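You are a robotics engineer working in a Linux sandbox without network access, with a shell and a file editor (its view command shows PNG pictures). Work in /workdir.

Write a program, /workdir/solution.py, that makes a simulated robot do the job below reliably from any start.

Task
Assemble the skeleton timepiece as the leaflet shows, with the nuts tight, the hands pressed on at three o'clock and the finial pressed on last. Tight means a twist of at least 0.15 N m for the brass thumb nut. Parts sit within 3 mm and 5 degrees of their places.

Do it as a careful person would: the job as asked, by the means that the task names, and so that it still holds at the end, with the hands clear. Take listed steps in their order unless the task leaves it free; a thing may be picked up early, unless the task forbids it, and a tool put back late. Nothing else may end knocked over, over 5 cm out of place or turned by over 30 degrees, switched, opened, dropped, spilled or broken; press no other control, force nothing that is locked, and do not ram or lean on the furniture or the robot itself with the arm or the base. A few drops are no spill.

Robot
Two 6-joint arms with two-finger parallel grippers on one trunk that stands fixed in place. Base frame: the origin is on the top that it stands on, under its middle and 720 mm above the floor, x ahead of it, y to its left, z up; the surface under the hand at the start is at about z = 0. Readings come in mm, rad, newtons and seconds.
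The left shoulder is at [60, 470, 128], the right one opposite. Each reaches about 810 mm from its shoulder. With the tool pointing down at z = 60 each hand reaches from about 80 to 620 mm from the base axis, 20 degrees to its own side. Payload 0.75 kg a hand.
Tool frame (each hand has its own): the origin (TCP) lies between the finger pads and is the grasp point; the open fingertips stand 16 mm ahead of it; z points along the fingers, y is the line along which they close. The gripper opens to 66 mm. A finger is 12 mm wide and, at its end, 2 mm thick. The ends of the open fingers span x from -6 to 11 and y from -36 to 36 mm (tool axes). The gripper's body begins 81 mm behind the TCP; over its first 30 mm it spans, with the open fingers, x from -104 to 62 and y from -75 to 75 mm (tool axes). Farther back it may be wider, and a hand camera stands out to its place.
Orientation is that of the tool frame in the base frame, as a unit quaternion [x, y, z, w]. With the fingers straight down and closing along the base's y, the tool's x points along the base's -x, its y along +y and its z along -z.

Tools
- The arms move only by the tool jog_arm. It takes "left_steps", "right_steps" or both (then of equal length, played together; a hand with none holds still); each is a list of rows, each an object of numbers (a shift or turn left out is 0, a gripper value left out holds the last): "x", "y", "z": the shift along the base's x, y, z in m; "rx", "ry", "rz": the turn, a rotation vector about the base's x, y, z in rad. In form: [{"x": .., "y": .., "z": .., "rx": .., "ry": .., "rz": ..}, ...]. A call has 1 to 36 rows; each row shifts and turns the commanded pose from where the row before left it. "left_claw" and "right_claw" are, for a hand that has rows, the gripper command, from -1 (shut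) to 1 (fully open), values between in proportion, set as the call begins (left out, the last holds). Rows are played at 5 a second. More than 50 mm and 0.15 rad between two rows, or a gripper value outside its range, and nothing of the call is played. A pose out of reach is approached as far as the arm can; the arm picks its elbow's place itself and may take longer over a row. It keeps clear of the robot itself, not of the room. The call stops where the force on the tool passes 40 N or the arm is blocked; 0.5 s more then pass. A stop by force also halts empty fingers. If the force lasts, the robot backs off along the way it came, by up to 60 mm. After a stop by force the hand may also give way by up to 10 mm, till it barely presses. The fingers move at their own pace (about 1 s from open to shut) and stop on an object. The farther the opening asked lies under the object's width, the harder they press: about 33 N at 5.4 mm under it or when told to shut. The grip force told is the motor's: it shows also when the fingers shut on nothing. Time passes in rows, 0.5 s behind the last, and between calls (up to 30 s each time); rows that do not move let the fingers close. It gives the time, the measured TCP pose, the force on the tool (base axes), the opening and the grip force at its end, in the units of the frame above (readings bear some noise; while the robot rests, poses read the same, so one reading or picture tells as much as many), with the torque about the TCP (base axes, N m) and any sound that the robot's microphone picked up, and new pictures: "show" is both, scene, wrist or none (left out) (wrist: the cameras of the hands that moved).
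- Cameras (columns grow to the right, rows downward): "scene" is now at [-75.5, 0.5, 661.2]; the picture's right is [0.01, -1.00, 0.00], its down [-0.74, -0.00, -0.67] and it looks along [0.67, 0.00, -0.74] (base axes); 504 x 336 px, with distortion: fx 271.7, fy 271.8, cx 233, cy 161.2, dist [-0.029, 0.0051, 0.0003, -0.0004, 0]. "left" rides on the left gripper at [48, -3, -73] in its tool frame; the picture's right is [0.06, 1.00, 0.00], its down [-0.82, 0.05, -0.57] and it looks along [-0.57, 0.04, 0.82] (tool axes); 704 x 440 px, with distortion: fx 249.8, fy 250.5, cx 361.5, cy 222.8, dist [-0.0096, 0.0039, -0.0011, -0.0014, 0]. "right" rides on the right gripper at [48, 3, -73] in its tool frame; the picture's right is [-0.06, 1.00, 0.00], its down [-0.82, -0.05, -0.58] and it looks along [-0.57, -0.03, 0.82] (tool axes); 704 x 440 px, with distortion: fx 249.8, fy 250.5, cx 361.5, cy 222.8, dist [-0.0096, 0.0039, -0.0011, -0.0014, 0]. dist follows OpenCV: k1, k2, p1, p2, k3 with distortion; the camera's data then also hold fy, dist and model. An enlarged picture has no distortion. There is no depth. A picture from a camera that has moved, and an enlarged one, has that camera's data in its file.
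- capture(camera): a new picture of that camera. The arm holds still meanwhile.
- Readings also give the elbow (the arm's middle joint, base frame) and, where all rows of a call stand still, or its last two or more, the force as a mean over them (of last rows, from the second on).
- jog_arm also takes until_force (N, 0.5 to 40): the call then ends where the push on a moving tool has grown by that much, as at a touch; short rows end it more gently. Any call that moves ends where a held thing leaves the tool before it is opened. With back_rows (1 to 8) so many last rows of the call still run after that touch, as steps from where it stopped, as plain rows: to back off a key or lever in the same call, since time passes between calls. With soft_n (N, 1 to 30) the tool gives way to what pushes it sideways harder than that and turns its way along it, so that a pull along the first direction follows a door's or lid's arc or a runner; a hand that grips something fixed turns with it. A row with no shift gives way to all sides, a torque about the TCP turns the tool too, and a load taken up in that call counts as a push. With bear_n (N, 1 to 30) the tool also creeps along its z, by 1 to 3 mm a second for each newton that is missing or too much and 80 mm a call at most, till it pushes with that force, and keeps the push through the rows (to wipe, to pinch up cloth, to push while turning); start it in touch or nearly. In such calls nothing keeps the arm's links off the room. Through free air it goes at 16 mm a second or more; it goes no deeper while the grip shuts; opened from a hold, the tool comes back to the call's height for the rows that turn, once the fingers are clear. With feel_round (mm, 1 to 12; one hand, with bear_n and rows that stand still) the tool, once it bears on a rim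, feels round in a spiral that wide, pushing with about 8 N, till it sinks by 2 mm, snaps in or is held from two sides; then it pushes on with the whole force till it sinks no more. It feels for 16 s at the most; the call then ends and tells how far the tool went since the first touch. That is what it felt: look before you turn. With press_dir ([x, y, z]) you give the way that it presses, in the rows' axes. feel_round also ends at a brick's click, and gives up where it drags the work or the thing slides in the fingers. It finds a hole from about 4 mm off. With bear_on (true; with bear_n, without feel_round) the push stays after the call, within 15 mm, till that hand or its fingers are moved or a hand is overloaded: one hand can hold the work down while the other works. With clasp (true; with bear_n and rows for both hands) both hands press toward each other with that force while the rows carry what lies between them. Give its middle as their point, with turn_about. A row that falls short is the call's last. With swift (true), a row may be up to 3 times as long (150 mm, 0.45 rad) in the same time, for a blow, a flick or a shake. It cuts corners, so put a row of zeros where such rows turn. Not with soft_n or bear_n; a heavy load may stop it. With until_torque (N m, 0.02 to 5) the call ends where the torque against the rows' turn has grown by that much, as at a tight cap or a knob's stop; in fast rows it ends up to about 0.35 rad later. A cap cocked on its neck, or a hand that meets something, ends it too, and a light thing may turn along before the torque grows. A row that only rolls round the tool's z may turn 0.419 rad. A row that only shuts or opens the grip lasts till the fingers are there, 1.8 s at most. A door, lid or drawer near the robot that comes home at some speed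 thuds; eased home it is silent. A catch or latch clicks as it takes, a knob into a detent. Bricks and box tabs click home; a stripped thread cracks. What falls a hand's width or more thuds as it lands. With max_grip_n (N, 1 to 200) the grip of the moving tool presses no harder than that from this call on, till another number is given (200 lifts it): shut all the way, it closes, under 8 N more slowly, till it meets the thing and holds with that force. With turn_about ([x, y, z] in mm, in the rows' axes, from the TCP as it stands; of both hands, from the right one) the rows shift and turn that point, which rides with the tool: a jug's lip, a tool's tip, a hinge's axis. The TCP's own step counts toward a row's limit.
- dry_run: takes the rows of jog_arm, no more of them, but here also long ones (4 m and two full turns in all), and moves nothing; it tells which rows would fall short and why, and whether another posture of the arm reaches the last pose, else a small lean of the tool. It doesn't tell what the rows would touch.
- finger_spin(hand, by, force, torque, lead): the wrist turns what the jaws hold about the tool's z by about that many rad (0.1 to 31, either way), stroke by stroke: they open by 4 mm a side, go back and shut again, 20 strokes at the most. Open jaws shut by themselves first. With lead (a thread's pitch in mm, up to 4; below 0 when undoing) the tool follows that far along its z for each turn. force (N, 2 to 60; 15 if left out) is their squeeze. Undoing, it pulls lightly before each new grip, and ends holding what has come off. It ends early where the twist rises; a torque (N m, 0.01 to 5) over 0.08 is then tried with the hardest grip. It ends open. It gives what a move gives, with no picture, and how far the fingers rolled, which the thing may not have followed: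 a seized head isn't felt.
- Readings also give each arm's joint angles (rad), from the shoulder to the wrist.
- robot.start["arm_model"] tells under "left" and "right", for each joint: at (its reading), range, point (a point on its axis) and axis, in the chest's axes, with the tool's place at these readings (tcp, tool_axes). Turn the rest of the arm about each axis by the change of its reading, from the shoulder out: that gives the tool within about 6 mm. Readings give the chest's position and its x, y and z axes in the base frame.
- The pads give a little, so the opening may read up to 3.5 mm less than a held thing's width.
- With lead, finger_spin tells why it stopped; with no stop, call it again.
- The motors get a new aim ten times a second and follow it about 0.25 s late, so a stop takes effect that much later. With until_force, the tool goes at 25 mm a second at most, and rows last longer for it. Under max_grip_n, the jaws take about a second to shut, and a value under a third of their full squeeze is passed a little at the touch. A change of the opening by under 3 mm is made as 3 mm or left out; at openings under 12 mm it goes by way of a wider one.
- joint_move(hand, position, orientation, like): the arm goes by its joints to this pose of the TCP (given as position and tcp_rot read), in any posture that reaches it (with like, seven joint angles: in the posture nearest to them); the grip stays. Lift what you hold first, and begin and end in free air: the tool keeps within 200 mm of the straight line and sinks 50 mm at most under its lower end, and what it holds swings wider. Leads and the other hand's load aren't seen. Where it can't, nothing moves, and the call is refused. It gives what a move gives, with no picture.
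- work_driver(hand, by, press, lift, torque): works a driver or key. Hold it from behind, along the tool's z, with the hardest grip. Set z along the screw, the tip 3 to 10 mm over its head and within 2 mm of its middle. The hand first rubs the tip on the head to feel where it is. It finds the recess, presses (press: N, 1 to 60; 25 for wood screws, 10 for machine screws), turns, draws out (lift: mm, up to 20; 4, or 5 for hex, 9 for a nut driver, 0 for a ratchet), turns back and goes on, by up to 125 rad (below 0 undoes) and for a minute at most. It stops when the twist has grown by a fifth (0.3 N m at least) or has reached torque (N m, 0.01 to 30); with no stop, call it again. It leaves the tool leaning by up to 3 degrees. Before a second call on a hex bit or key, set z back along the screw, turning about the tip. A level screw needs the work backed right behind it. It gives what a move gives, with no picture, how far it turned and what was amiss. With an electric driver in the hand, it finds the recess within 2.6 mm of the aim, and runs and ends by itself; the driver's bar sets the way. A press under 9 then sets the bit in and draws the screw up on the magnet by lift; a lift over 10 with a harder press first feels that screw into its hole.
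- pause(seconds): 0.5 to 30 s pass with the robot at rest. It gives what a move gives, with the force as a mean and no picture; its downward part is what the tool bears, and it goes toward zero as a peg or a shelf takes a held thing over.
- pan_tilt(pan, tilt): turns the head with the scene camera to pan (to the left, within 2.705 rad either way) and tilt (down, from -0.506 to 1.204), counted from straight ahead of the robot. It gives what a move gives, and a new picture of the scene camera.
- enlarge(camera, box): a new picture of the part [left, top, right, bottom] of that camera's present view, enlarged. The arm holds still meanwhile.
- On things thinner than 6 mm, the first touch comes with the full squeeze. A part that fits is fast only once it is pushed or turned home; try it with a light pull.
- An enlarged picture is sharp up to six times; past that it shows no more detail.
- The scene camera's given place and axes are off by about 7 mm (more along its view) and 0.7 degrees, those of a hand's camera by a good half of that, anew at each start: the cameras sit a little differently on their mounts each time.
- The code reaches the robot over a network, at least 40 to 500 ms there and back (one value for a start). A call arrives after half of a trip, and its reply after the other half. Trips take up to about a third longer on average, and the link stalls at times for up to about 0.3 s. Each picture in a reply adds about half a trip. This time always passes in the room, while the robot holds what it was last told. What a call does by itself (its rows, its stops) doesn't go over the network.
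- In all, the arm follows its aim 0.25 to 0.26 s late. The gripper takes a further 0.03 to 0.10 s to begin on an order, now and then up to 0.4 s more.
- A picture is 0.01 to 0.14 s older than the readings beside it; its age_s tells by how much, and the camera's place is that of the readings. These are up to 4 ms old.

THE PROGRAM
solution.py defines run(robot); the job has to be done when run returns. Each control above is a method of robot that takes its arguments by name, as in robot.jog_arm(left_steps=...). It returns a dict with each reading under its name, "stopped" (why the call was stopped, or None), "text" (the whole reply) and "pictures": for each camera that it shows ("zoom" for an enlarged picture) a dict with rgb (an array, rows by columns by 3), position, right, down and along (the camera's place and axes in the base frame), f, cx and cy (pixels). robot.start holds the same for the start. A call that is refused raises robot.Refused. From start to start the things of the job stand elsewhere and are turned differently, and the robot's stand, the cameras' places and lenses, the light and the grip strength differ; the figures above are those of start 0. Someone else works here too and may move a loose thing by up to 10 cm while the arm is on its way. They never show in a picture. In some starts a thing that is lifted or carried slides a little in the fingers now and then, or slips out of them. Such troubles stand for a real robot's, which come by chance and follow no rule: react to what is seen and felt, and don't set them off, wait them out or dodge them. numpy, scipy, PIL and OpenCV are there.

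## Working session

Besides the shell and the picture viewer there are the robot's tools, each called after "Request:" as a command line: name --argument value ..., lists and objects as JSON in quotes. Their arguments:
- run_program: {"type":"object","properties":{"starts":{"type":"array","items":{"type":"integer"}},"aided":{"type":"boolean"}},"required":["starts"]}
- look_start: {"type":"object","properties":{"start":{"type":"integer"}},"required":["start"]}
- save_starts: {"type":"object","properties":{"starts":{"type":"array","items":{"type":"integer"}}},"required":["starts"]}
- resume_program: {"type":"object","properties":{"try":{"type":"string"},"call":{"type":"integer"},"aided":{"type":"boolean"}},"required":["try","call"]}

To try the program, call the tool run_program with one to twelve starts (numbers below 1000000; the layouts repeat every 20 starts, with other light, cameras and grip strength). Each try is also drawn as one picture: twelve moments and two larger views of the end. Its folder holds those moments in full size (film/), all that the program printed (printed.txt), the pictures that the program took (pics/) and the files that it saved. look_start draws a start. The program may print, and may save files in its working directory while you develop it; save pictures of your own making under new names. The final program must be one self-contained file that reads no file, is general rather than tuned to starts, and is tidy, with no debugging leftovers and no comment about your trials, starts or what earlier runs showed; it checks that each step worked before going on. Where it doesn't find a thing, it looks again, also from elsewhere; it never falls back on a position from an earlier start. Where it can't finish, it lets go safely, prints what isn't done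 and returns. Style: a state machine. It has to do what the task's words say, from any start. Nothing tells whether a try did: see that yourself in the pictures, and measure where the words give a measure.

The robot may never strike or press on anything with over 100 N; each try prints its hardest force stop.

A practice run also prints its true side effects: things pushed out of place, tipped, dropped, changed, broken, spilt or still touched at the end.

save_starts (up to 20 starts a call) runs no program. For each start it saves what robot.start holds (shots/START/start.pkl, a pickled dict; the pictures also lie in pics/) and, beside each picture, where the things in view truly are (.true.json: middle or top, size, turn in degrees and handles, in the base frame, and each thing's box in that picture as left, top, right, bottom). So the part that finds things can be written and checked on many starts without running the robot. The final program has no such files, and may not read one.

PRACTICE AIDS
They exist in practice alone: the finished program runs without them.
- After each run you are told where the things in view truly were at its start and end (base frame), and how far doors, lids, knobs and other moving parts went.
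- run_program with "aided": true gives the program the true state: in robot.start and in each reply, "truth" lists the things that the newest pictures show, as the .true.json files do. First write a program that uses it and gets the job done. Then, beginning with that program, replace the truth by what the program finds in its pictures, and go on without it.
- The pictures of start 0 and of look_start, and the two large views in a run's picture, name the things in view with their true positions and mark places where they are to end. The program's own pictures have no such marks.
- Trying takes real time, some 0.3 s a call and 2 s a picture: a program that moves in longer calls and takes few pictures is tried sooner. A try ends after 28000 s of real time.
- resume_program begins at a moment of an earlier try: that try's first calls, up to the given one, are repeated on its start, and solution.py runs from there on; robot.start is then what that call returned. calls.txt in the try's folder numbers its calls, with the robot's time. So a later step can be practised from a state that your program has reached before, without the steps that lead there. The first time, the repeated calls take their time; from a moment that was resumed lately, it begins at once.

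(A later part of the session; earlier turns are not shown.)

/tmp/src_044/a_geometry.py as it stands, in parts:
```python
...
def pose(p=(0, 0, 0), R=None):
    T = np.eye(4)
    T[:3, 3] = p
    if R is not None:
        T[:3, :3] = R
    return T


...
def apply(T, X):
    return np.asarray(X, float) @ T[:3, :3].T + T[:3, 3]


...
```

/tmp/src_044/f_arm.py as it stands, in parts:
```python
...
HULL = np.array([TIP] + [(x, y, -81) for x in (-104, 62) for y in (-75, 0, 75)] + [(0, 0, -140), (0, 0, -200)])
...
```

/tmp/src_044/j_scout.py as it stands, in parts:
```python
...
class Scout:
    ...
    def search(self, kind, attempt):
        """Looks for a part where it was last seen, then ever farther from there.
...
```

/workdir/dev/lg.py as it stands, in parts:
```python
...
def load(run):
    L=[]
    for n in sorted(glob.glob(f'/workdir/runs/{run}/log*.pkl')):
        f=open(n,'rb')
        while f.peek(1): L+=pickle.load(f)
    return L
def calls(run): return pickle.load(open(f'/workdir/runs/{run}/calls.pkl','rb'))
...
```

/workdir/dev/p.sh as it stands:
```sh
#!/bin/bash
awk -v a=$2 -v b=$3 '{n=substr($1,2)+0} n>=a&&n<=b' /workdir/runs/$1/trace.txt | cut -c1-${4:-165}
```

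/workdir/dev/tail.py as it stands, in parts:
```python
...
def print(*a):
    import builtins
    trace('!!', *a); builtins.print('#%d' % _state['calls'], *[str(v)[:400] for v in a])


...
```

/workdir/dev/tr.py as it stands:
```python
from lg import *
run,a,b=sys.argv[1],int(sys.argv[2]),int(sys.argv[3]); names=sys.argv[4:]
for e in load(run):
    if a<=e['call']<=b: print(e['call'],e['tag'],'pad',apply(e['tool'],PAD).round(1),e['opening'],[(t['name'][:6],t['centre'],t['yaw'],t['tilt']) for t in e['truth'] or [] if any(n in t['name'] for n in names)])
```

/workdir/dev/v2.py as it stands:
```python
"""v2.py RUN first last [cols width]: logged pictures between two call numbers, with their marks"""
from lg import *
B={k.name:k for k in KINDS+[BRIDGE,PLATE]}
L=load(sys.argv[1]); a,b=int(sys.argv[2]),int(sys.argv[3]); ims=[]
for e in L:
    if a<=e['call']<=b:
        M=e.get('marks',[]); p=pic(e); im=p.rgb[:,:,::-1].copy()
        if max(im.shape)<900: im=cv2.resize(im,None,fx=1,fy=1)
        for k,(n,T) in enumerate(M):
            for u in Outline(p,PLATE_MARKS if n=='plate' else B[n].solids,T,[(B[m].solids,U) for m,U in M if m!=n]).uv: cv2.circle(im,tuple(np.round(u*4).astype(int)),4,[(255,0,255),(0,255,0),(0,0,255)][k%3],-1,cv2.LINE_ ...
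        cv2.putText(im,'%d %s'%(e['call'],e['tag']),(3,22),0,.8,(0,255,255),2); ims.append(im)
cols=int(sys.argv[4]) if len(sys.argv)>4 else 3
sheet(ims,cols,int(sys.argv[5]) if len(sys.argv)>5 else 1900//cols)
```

```bash
cd /workdir/dev && cat > k1.py <<'E'
from lg import *
import re
rows=[]
for d in sorted(glob.glob('/workdir/runs/04[0-4]_start*')):
    try: C=pickle.load(open(d+'/calls.pkl','rb'))
    except Exception as e: continue
    for n,name,args,text in C:
        for side in ('left','right'):
            if side+' joints allow' in text or side+' hand out of reach' in text:
                g=lambda k:np.array(eval(re.search(side+'_'+k+r': (.*)',text)[1]))
                bad=re.search(side+" hand out of reach.*",text)
                rows.append((d[-11:],n,side,g('position'),g('tcp_rot'),g('joint angles'),bad[0][55:130] if bad else ''))
pickle.dump(rows,open('/tmp/k1.pkl','wb'))
print(len(rows))
def feat(r):
    T=pose(r[3],Rotation.from_quat(r[4]).as_matrix()); s=1 if r[2]=='left' else -1
    X=apply(T,HULL); sh=np.array([60,470*s,0])
    return np.linalg.norm(X-sh,axis=1).min(), np.hypot(*(X-sh)[:,:2].T).min(), np.hypot(*(T[:2,3]-sh[:2]))
for r in rows:
    f=feat(r)
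    if r[6] or (r[5][3]>2.55 and r[3][2]<80): print(r[0],r[1],r[2][0],r[3],r[5][[0,1,3,4,5,6]],np.round(f),r[6])
E
python k1.py | cut -c1-210 | awk 'NR<70'
```

```text
21822
040_start10 1086 r [ 294.6 -290.8   56.9] [ 1.09 -0.12  2.56 -1.15  0.76 -1.11] [157. 150. 295.] 
040_start10 1088 r [ 292.7 -289.6   34.5] [ 1.1  -0.03  2.56 -1.21  0.74 -0.97] [154. 151. 294.] 
040_start10 1089 r [ 293.1 -289.4   31.1] [ 1.1  -0.01  2.57 -1.23  0.74 -0.94] [154. 152. 295.] 
040_start10 1090 r [ 293.5 -290.8   30.5] [ 1.1  -0.01  2.57 -1.23  0.74 -0.93] [153. 151. 294.] 
040_start10 1139 l [307.3 -47.8 177.4] [ 1.04  0.93  0.26  0.24  1.85 -0.46] [541. 477. 574.] n: row 13 (row 13: the arm is stretched; short by 11.0 mm and 0.017 rad)
040_start13 236 l [205.6 496.  107.1] [ 0.83 -0.81  2.78 -0.7   1.37 -1.09] [108.  43. 148.] n: row 2 (row 2: the arm would meet the robot's body; short by 10.0 mm and 
040_start13 238 l [205.3 496.3 105.7] [ 0.84 -0.81  2.79 -0.7   1.36 -1.09] [106.  42. 148.] n: row 1 (row 1: the arm would meet the robot's body; short by 44.0 mm and 
040_start13 240 l [198.7 499.3 106.8] [ 0.83 -0.84  2.79 -0.67  1.4  -1.1 ] [110.  41. 142.] n: row 3 (row 3: the arm would meet the robot's body; short by 3.0 mm and 0
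040_start13 241 l [198.7 499.3 106.9] [ 0.83 -0.84  2.78 -0.67  1.4  -1.1 ] [110.  41. 142.] n: row 1 (row 1: the arm would meet the robot's body; short by 3.0 mm and 0
040_start13 244 l [198.9 499.  107.3] [ 0.83 -0.84  2.78 -0.67  1.4  -1.1 ] [110.  41. 142.] n: row 1 (row 1: the arm would meet the robot's body; short by 6.0 mm and 0
040_start13 245 l [199.  498.9 107.5] [ 0.83 -0.84  2.78 -0.67  1.4  -1.1 ] [110.  41. 142.] n: row 1 (row 1: the arm would meet the robot's body; short by 5.0 mm and 0
040_start13 246 l [199.1 498.8 107.6] [ 0.83 -0.84  2.78 -0.67  1.4  -1.1 ] [110.  41. 142.] n: row 1 (row 1: the arm would meet the robot's body; short by 6.0 mm and 0
040_start13 247 l [199.1 498.8 107.7] [ 0.83 -0.84  2.78 -0.67  1.4  -1.1 ] [111.  42. 142.] n: row 1 (row 1: the arm would meet the robot's body; short by 7.0 mm and 0
040_start13 249 l [203.  495.8 106.2] [ 0.83 -0.82  2.78 -0.68  1.37 -1.09] [109.  44. 145.] n: row 1 (row 1: the arm would meet the robot's body; short by 22.0 mm and 
040_start13 250 l [204.6 494.9 105.6] [ 0.83 -0.83  2.79 -0.69  1.36 -1.09] [108.  44. 147.] n: row 1 (row 1: the arm would meet the robot's body; short by 9.0 mm and 0
040_start13 254 l [396.6 479.3 280.5] [-0.03  0.23  1.16  0.01  2.19  0.2 ] [423. 308. 337.] n: row 15 (row 15: joint 5 at its end (1 is at the shoulder); short by 37.0
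040_start13 266 l [149.9 408.2 315.1] [-0.42 -0.74  2.02  0.61  2.19 -0.2 ] [322.  41. 109.] n: row 16 (row 16: joint 5 at its end (1 is at the shoulder); short by 12.0
040_start13 268 l [147.7 407.3 313.7] [-0.36 -0.72  2.01  0.58  2.19 -0.16] [320.  43. 108.] n: row 1 (row 1: joint 5 at its end (1 is at the shoulder); short by 5.0 mm
040_start13 272 l [147.6 406.6 253.2] [-0.37 -0.53  2.27  0.59  2.19 -0.15] [268.  74. 108.] n: row 2 (row 2: joint 5 at its end (1 is at the shoulder); short by 18.0 m
040_start13 274 l [148.1 406.8 253.5] [-0.37 -0.53  2.27  0.59  2.19 -0.15] [268.  75. 108.] n: row 1 (row 1: joint 5 at its end (1 is at the shoulder); short by 16.0 m
040_start13 278 l [206.6 408.   64.5] [-0.17  0.63  2.21  0.47  1.92 -2.21] [163. 150. 159.] n: row 5 (row 5: the arm would meet the robot's body; short by 18.0 mm and 
040_start13 282 l [530.8 340.4 220.1] [-0.02  0.06  1.9   1.29  0.8  -3.05] [404. 346. 488.] n: row 2 (row 2: joint 6 at its end (1 is at the shoulder); short by 6.0 mm
040_start13 284 l [530.8 340.7 219.8] [-0.02  0.06  1.9   1.29  0.8  -3.05] [404. 346. 488.] n: row 1 (row 1: joint 6 at its end (1 is at the shoulder); short by 14.0 m
040_start13 285 l [531.1 340.2 220.5] [-0.02  0.06  1.9   1.3   0.81 -3.06] [404. 346. 489.] n: row 1 (row 1: joint 6 at its end (1 is at the shoulder); short by 24.0 m
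040_start13 287 l [533.3 340.9 221. ] [-0.02  0.07  1.9   1.32  0.8  -3.06] [407. 349. 491.] n: row 1 (row 1: joint 6 at its end (1 is at the shoulder); short by 23.0 m
040_start13 289 l [733.  224.7 378.2] [ 0.52  0.88  0.3  -1.03  0.77 -0.47] [670. 546. 716.] n: row 17 (row 17: the arm is stretched; short by 19.0 mm and 0.07 rad)
040_start13 291 l [733.2 225.2 379.6] [ 0.52  0.88  0.29 -1.04  0.76 -0.47] [670. 546. 716.] n: row 1 (row 1: the arm is stretched; short by 34.0 mm and 0.105 rad)
040_start13 293 l [343.4 307.1 427.8] [ 1.04  0.14  1.31 -1.5   2.19 -0.74] [491. 256. 327.] n: row 13 (row 13: joint 5 at its end (1 is at the shoulder); short by 17.0
040_start13 296 l [342.8 307.  427.5] [ 1.04  0.14  1.31 -1.5   2.19 -0.74] [491. 256. 326.] n: row 1 (row 1: joint 5 at its end (1 is at the shoulder); short by 33.0 m
040_start13 299 l [353.1 306.3 421.9] [ 1.01  0.17  1.28 -1.49  2.19 -0.75] [493. 266. 336.] n: row 1 (row 1: joint 5 at its end (1 is at the shoulder); short by 21.0 m
040_start13 302 l [353.6 306.8 421.4] [ 1.01  0.17  1.28 -1.49  2.19 -0.75] [493. 266. 336.] n: row 1 (row 1: joint 5 at its end (1 is at the shoulder); short by 11.0 m
040_start13 305 l [354.2 307.6 421.3] [ 1.01  0.17  1.28 -1.49  2.19 -0.74] [493. 267. 336.] n: row 1 (row 1: joint 5 at its end (1 is at the shoulder); short by 6.0 mm
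040_start13 308 l [354.5 308.1 420.7] [ 1.    0.17  1.28 -1.49  2.19 -0.74] [492. 267. 336.] n: row 1 (row 1: joint 5 at its end (1 is at the shoulder); short by 10.0 m
040_start13 311 l [354.9 308.5 420.5] [ 1.    0.17  1.28 -1.49  2.19 -0.74] [492. 267. 336.] n: row 1 (row 1: joint 5 at its end (1 is at the shoulder); short by 12.0 m
040_start13 314 l [356.2 309.4 419.5] [ 1.    0.18  1.28 -1.49  2.2  -0.74] [492. 268. 337.] n: row 1 (row 1: joint 5 at its end (1 is at the shoulder); short by 7.0 mm
040_start13 317 l [356.5 309.3 420. ] [ 1.    0.18  1.28 -1.49  2.2  -0.74] [492. 269. 337.] n: row 1 (row 1: joint 5 at its end (1 is at the shoulder); short by 14.0 m
040_start13 320 l [384.7 321.2 430.2] [ 0.9   0.27  1.09 -1.51  2.2  -0.87] [518. 289. 357.] n: row 1 (row 1: joint 5 at its end (1 is at the shoulder); short by 8.0 mm
040_start13 323 l [385.4 320.6 429.5] [ 0.9   0.27  1.1  -1.51  2.19 -0.87] [518. 290. 358.] n: row 1 (row 1: joint 5 at its end (1 is at the shoulder); short by 33.0 m
040_start13 326 l [385.4 321.1 429.3] [ 0.9   0.27  1.1  -1.51  2.19 -0.87] [518. 289. 358.] n: row 1 (row 1: joint 5 at its end (1 is at the shoulder); short by 21.0 m
040_start13 329 l [385.7 321.6 429.4] [ 0.9   0.27  1.1  -1.51  2.19 -0.87] [517. 290. 358.] n: row 1 (row 1: joint 5 at its end (1 is at the shoulder); short by 15.0 m
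040_start13 335 l [694.6 372.1 344.8] [ 0.45  0.86  0.43 -1.41  1.31 -3.  ] [593. 493. 642.] n: row 16 (row 16: joint 6 at its end (1 is at the shoulder); short by 9.0 
040_start13 337 l [677.9 407.1 345.2] [ 0.23  0.29  1.26 -0.89  0.54 -3.04] [562. 443. 621.] n: row 6 (row 6: joint 6 at its end (1 is at the shoulder); short by 5.0 mm
040_start13 339 l [627.4 379.8 332.7] [ 0.18  0.2   1.85 -3.06  0.79 -1.39] [471. 384. 575.] n: row 9 (row 9: joint 4 at its end (1 is at the shoulder); short by 3.0 mm
040_start13 341 l [736.5 431.1 475.6] [ 0.1   0.49  0.79 -0.69  0.23 -2.99] [660. 481. 678.] n: row 17 (row 17: joint 6 at its end (1 is at the shoulder); short by 6.0 
040_start13 343 l [747.1 428.3 473.5] [ 0.09  0.53  0.76 -0.71  0.14 -2.94] [659. 492. 688.] n: row 1 (row 1: joint 6 at its end (1 is at the shoulder); short by 13.0 m
040_start13 344 l [747.5 427.8 473.2] [ 0.09  0.53  0.76 -0.71  0.14 -2.94] [660. 492. 689.] n: row 1 (row 1: joint 6 at its end (1 is at the shoulder); short by 7.0 mm
040_start13 346 l [747.8 424.3 470.2] [ 0.09  0.53  0.76 -0.69  0.14 -2.95] [659. 493. 689.] n: row 1 (row 1: joint 6 at its end (1 is at the shoulder); short by 16.0 m
040_start13 349 l [748.7 421.6 463.9] [ 0.09  0.53  0.78 -0.64  0.13 -2.95] [656. 493. 690.] n: row 1 (row 1: joint 6 at its end (1 is at the shoulder); short by 18.0 m
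040_start13 352 l [747.4 422.  462.1] [ 0.09  0.52  0.82 -0.79  0.07 -2.91] [652. 492. 689.] n: row 1 (row 1: the arm can't take that pose from this posture; short by 1
040_start13 355 l [747.1 423.1 462. ] [ 0.08  0.52  0.83 -0.89  0.07 -2.81] [651. 492. 689.] n: row 1 (row 1: the arm can't take that pose from this posture; short by 1
040_start13 358 l [745.2 411.6 463.2] [ 0.14  0.54  0.72 -0.75  0.29 -2.98] [663. 491. 688.] n: row 2 (row 2: joint 6 at its end (1 is at the shoulder); short by 11.0 m
040_start13 361 l [741.1 417.7 436. ] [ 0.26  0.78  0.29 -0.95  0.85 -2.97] [680. 514. 683.] n: row 4 (row 4: joint 6 at its end (1 is at the shoulder); short by 5.0 mm
040_start13 364 l [703.4 410.7 508.3] [ 0.33  0.79  0.25 -1.51  0.87 -2.41] [680. 512. 646.] n: row 5 (row 5: the arm is stretched; short by 10.0 mm and 0.052 rad)
040_start13 367 l [712.3 403.  498.7] [ 0.33  0.78  0.31 -1.54  0.84 -2.37] [680. 518. 656.] n: row 1 (row 1: the arm is stretched; short by 10.0 mm and 0.017 rad)
040_start13 370 l [708.1 412.1 509.5] [ 0.32  0.77  0.28 -1.51  0.83 -2.38] [682. 512. 651.] n: row 1 (row 1: the arm is stretched; short by 18.0 mm and 0.052 rad)
040_start13 373 l [682.7 449.3 403.1] [ 0.29  1.07  0.28 -2.19  1.36 -1.42] [639. 511. 623.] n: row 6 (row 6: the arm is stretched; short by 7.0 mm and 0.052 rad)
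040_start13 376 l [682.1 449.1 401.9] [ 0.29  1.09  0.26 -2.19  1.35 -1.43] [637. 511. 622.] n: row 1 (row 1: the arm is stretched; short by 14.0 mm and 0.07 rad)
040_start13 377 l [679.6 450.1 403.7] [ 0.29  1.07  0.27 -2.19  1.37 -1.42] [637. 509. 620.] n: row 1 (row 1: the arm is stretched; short by 9.0 mm and 0.087 rad)
040_start13 380 l [680.2 450.3 400.1] [ 0.29  1.07  0.29 -2.19  1.38 -1.42] [635. 510. 621.] n: row 1 (row 1: the arm is stretched; short by 10.0 mm and 0.087 rad)
040_start13 381 l [680.2 450.4 400. ] [ 0.29  1.07  0.29 -2.19  1.38 -1.42] [635. 510. 621.] n: row 1 (row 1: the arm is stretched; short by 12.0 mm and 0.087 rad)
040_start13 384 l [678.1 451.4 403.4] [ 0.29  1.08  0.26 -2.19  1.38 -1.43] [635. 508. 618.] n: row 1 (row 1: the arm is stretched; short by 11.0 mm and 0.087 rad)
040_start13 385 l [681.1 451.3 393. ] [ 0.29  1.07  0.31 -2.19  1.39 -1.41] [632. 511. 621.] n: row 1 (row 1: the arm is stretched; short by 13.0 mm and 0.087 rad)
040_start13 389 l [682.2 451.2 391.4] [ 0.29  1.12  0.22 -2.19  1.37 -1.44] [633. 512. 622.] n: row 1 (row 1: the arm is stretched; short by 18.0 mm and 0.14 rad)
040_start13 390 l [682.1 451.3 391.6] [ 0.29  1.12  0.22 -2.19  1.37 -1.44] [633. 512. 622.] n: row 1 (row 1: the arm is stretched; short by 10.0 mm and 0.07 rad)
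040_start13 392 l [678.4 453.8 393.2] [ 0.29  1.11  0.23 -2.18  1.39 -1.44] [631. 509. 619.] n: row 1 (row 1: the arm is stretched; short by 13.0 mm and 0.122 rad)
040_start13 394 l [501.6 426.8 389.3] [ 0.34  0.58  1.38 -2.42  2.19 -1.96] [441. 346. 444.] n: row 9 (row 9: joint 5 at its end (1 is at the shoulder); short by 18.0 m
040_start13 396 l [590.9 421.1 335.8] [ 0.12  0.54  1.73 -3.06  1.75 -2.69] [464. 385. 533.] n: row 15 (row 15: joint 4 at its end (1 is at the shoulder); short by 11.0
040_start13 397 l [628.7 498.5 317.5] [ 0.1   0.53  1.67 -2.69  1.49 -3.05] [480. 438. 569.] n: row 8 (row 8: joint 6 at its end (1 is at the shoulder); short by 11.0 m
```

```bash
cd /workdir && sh dev/p.sh 044_start35 428 480 150 | grep -v "offset" ; cd dev; python v2.py 044_start35 459 476 3 620; python tr.py 044_start35 440 476 pillar back anchor
```

```text
#428 find 0.91 [237.2 161.3 8.4] [5. 1. -1.6] 0.12
#430 find 0.87 [238.3 160.3 8.4] [1.1 -1. 0. ] 0.13
#432 reach 2 0.60 [1.6 1. -0.6] 1.14
#433 reach 2 0.60 [-0.3 -1.4 -2.1] -0.04
#435 reach 0 0.60 [-0.2 0.5 -0.6] -6.02
#436 shut 12.20 14 [-0. 0. 0.] [3.5 8.1 -0.7]
#438 held 0.81 pad [0.8 -0.1 -0.3] turn [0.1 -1.5 0. ] opening 12.20
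#441 plate 0.95 378 [0.5 -1.5 -0.8] [0.4 -0.1 -0.8]
#449 stir
#451 blocked; bias [0.1 -0. 1.4]
#464 !! stopped jog_arm stopped in row 9 (right hand): the force on the tool passed its limit at 51 N (the readings are from after the stop); the comm
#464 !! step 9, seat: stopped in row 9 (right hand): the force on the tool passed its limit at 51 N (the readings are from after the stop); the comman
#480 plate 0.84 270 [-0.5 -4. -4.9] [-0.4 0.6 -0.3]
#480 check 0.91 [0.3 0.1 -0.4] [0.1 0.1 -0.1] [([395.0, -56.0, 59.0], 169.0, 0)]
441 sight pad [395.9 -57.9 131.9] 12.2 [('pallet', [396.0, -23.0, 58.0], -90.0, 0), ('brass ', [396.0, 169.0, 59.0], 12.0, 0), ('brass ', [395.0, -54.0, 143.0], 168.0, 2)]
443 sight pad [397.3 -58.2 115. ] 12.2 [('pallet', [396.0, -23.0, 58.0], -90.0, 0), ('brass ', [396.0, 169.0, 59.0], 12.0, 0), ('brass ', [397.0, -54.0, 127.0], 167.0, 1)]
445 sight pad [395.  -60.4 114. ] 12.2 [('pallet', [396.0, -23.0, 58.0], -90.0, 0), ('brass ', [396.0, 169.0, 59.0], 12.0, 0), ('brass ', [394.0, -56.0, 125.0], 168.0, 1)]
447 sight pad [396.1 -59.8 114.4] 12.2 [('pallet', [396.0, -23.0, 58.0], -90.0, 0), ('brass ', [396.0, 169.0, 59.0], 12.0, 0), ('brass ', [395.0, -55.0, 126.0], 168.0, 1)]
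449 sight pad [397.6 -57.  111. ] 12.2 [('pallet', [396.0, -23.0, 58.0], -90.0, 0), ('brass ', [396.0, 169.0, 59.0], 12.0, 0), ('brass ', [397.0, -52.0, 123.0], 168.0, 1)]
451 sight pad [398.7 -54.3 111.1] 12.2 [('pallet', [396.0, -23.0, 58.0], -90.0, 0), ('brass ', [396.0, 169.0, 59.0], 12.0, 0), ('brass ', [398.0, -50.0, 123.0], 168.0, 1)]
453 sight pad [397.9 -54.9 117.6] 12.2 [('pallet', [396.0, -23.0, 58.0], -90.0, 0), ('brass ', [396.0, 169.0, 59.0], 12.0, 0), ('brass ', [397.0, -50.0, 129.0], 168.0, 2)]
455 sight pad [395.2 -60.3 120.8] 12.2 [('pallet', [396.0, -23.0, 58.0], -90.0, 0), ('brass ', [396.0, 169.0, 59.0], 12.0, 0), ('brass ', [394.0, -56.0, 132.0], 169.0, 1)]
457 sight pad [395.8 -60.8 120.4] 12.2 [('pallet', [396.0, -23.0, 58.0], -90.0, 0), ('brass ', [396.0, 169.0, 59.0], 12.0, 0), ('brass ', [395.0, -56.0, 132.0], 168.0, 1)]
459 sight pad [397.1 -59.7 121.1] 12.2 [('pallet', [396.0, -23.0, 58.0], -90.0, 0), ('brass ', [396.0, 169.0, 59.0], 12.0, 0), ('brass ', [396.0, -55.0, 133.0], 168.0, 1)]
461 sight pad [396.3 -59.1 120.4] 12.2 [('pallet', [396.0, -23.0, 58.0], -90.0, 0), ('brass ', [396.0, 169.0, 59.0], 12.0, 0), ('brass ', [396.0, -55.0, 132.0], 168.0, 1)]
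463 sight pad [396.2 -60.9 101.8] 12.2 [('pallet', [396.0, -23.0, 58.0], -90.0, 0), ('brass ', [396.0, 169.0, 59.0], 12.0, 0), ('brass ', [395.0, -56.0, 113.0], 168.0, 1)]
472 sight_plate pad [322.5  47.1 268.4] 66.0 [('pallet', [396.0, -23.0, 58.0], -90.0, 0), ('brass ', [396.0, 169.0, 59.0], 12.0, 0), ('brass ', [395.0, -56.0, 59.0], 169.0, 0)]
473 sight_plate pad [322.8  47.  268.7] 66.0 [('pallet', [396.0, -23.0, 58.0], -90.0, 0), ('brass ', [396.0, 169.0, 59.0], 12.0, 0), ('brass ', [395.0, -56.0, 59.0], 169.0, 0)]
476 sight_plate pad [309.2  19.2 260.2] 65.6 [('pallet', [396.0, -23.0, 58.0], -90.0, 0), ('brass ', [396.0, 169.0, 59.0], 12.0, 0), ('brass ', [395.0, -56.0, 59.0], 169.0, 0)]
```

View /workdir/view/m.png

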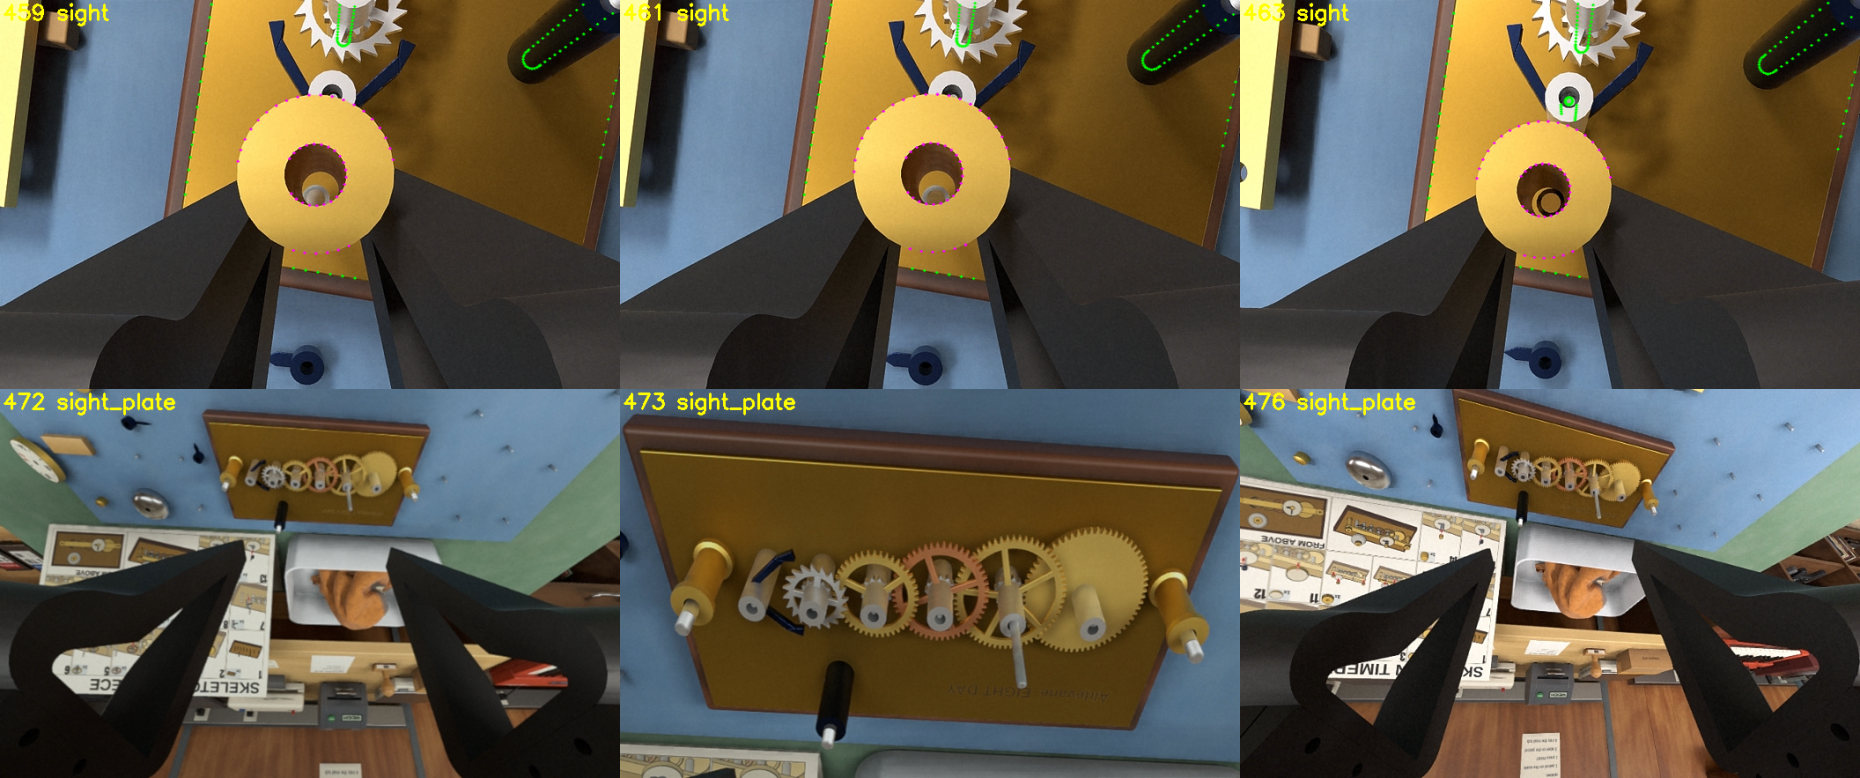

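```bash
cd /workdir/dev && cat > k2.py <<'E'
from lg import *
rows=pickle.load(open('/tmp/k1.pkl','rb'))
def feat(r):
    T=pose(r[3],Rotation.from_quat(r[4]).as_matrix()); s=1 if r[2]=='left' else -1
    X=apply(T,HULL); sh=np.array([60,470*s,0])
    return np.linalg.norm(X-sh,axis=1).min(), np.hypot(*(X-sh)[:,:2].T).min(), np.hypot(*(T[:2,3]-sh[:2])), np.linalg.norm(X-sh-[0,0,128],axis=1).min(), np.hypot(*(apply(T,[0,0,-130])-sh)[:2])
last=None
for r in rows:
    f=feat(r)
    key=(r[0],r[1]//12,bool(r[6]))
    if ('body' in r[6] or (f[0]<170 or f[3]<100) and not r[6]) and key!=last:
        last=key; print(r[0],r[1],r[2][0],r[3].round(),r[5][[0,1,3,4,5,6]],np.round(f),r[6][-40:])
E
python k2.py | cut -c1-190 | awk 'NR<50'
```

```text
040_start10 1086 r [ 295. -291.   57.] [ 1.09 -0.12  2.56 -1.15  0.76 -1.11] [157. 150. 295. 169. 238.] 
040_start13 235 l [204. 497. 172.] [ 0.84 -0.89  2.59 -0.68  1.6  -1.26] [170.  43. 147.  57. 102.] 
040_start13 236 l [206. 496. 107.] [ 0.83 -0.81  2.78 -0.7   1.37 -1.09] [108.  43. 148.  52. 102.]  the robot's body; short by 10.0 mm and 
040_start13 240 l [199. 499. 107.] [ 0.83 -0.84  2.79 -0.67  1.4  -1.1 ] [110.  41. 142.  49.  97.]  the robot's body; short by 3.0 mm and 0
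040_start13 242 l [199. 499. 107.] [ 0.83 -0.84  2.78 -0.67  1.4  -1.1 ] [110.  41. 142.  49.  97.] 
040_start13 244 l [199. 499. 107.] [ 0.83 -0.84  2.78 -0.67  1.4  -1.1 ] [110.  41. 142.  49.  97.]  the robot's body; short by 6.0 mm and 0
040_start13 248 l [199. 499. 108.] [ 0.83 -0.84  2.78 -0.67  1.4  -1.1 ] [111.  42. 142.  49.  98.] 
040_start13 249 l [203. 496. 106.] [ 0.83 -0.82  2.78 -0.68  1.37 -1.09] [109.  44. 145.  52. 100.]  the robot's body; short by 22.0 mm and 
040_start13 278 l [207. 408.  64.] [-0.17  0.63  2.21  0.47  1.92 -2.21] [163. 150. 159. 163. 253.]  the robot's body; short by 18.0 mm and 
040_start13 438 l [209. 501. 177.] [ 0.88 -0.68  2.56 -0.74  1.71  2.02] [195.  47. 152.  77. 127.] 
040_start13 439 l [208. 498. 100.] [ 0.9  -0.48  2.75 -0.74  1.44  2.27] [121.  45. 151.  48. 127.]  the robot's body; short by 6.0 mm and 0
040_start13 443 l [203. 500.  96.] [ 0.88 -0.48  2.75 -0.71  1.43  2.26] [120.  44. 146.  47. 126.] 
040_start13 444 l [203. 501.  97.] [ 0.87 -0.48  2.75 -0.71  1.43  2.26] [121.  44. 146.  47. 126.] 
040_start13 447 l [204. 501.  94.] [ 0.86 -0.47  2.75 -0.71  1.42  2.26] [119.  45. 147.  48. 126.]  the robot's body; short by 5.0 mm and 0
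040_start13 451 l [203. 502.  93.] [ 0.86 -0.47  2.75 -0.71  1.42  2.27] [119.  45. 146.  48. 126.] 
040_start17 358 l [125. 429. 177.] [ 0.76 -1.02  2.45 -0.07  1.7   1.53] [179.  51.  77.  84.  74.] 
040_start17 510 l [150. -60. 160.] [ 1.72  0.58  1.25 -1.02  1.41  1.78] [463. 438. 537. 439. 510.]  the robot's body; short by 31.0 mm and 
040_start17 516 l [149. -84. 203.] [ 1.72  0.65  1.01 -1.03  1.49  1.64] [500. 462. 561. 466. 533.]  the robot's body; short by 5.0 mm and 0
040_start17 533 r [127. -52. 128.] [ 1.61  0.48  1.33 -0.43  1.7  -0.98] [426. 356. 423. 372. 460.] t the robot's body; short by 31.0 mm and
040_start17 540 r [128. -53. 127.] [ 1.61  0.48  1.33 -0.43  1.7  -0.98] [425. 356. 423. 371. 460.] t the robot's body; short by 4.0 mm and 
042_start28 89 l [128. 419. 183.] [ 0.54 -1.03  2.44  0.04  1.65  0.49] [187.  34.  85.  93.  74.] 
042_start28 429 l [212. 422.  38.] [ 0.75  0.01  2.46 -0.37  1.29  2.61] [157.  91. 159. 101. 213.] 
042_start28 432 l [213. 421.  20.] [ 0.74  0.08  2.46 -0.36  1.23  2.64] [156.  93. 160.  96. 216.] 
044_start38 88 l [ 90. 383. 173.] [ 1.36 -0.99  2.46 -0.05  1.62  1.31] [182.  34.  92.  96.  85.] 
044_start38 428 l [172. 381.  95.] [ 0.38 -0.66  2.61  0.22  1.23  1.24] [165.  83. 143. 101. 141.] 
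044_start38 432 l [178. 380.  66.] [ 0.38 -0.57  2.67  0.23  1.07  1.22] [158.  87. 148.  91. 146.]  the robot's body; short by 4.0 mm and 0
044_start38 433 l [178. 380.  66.] [ 0.38 -0.57  2.67  0.23  1.07  1.22] [157.  87. 148.  91. 146.] 
044_start38 444 l [164. 374.  78.] [ 0.94 -0.62  2.64 -0.15  1.15 -1.39] [155.  90. 142.  98. 143.] 
044_start38 446 l [166. 374.  72.] [ 0.94 -0.61  2.66 -0.15  1.11 -1.38] [154.  91. 143.  97. 143.]  the robot's body; short by 4.0 mm and 0
044_start38 447 l [166. 374.  72.] [ 0.94 -0.61  2.66 -0.15  1.11 -1.38] [154.  91. 143.  97. 143.] 
044_start38 456 l [173. 371.  94.] [ 0.65 -0.48  2.5   0.05  1.29  0.  ] [166. 103. 151. 117. 172.] 
```

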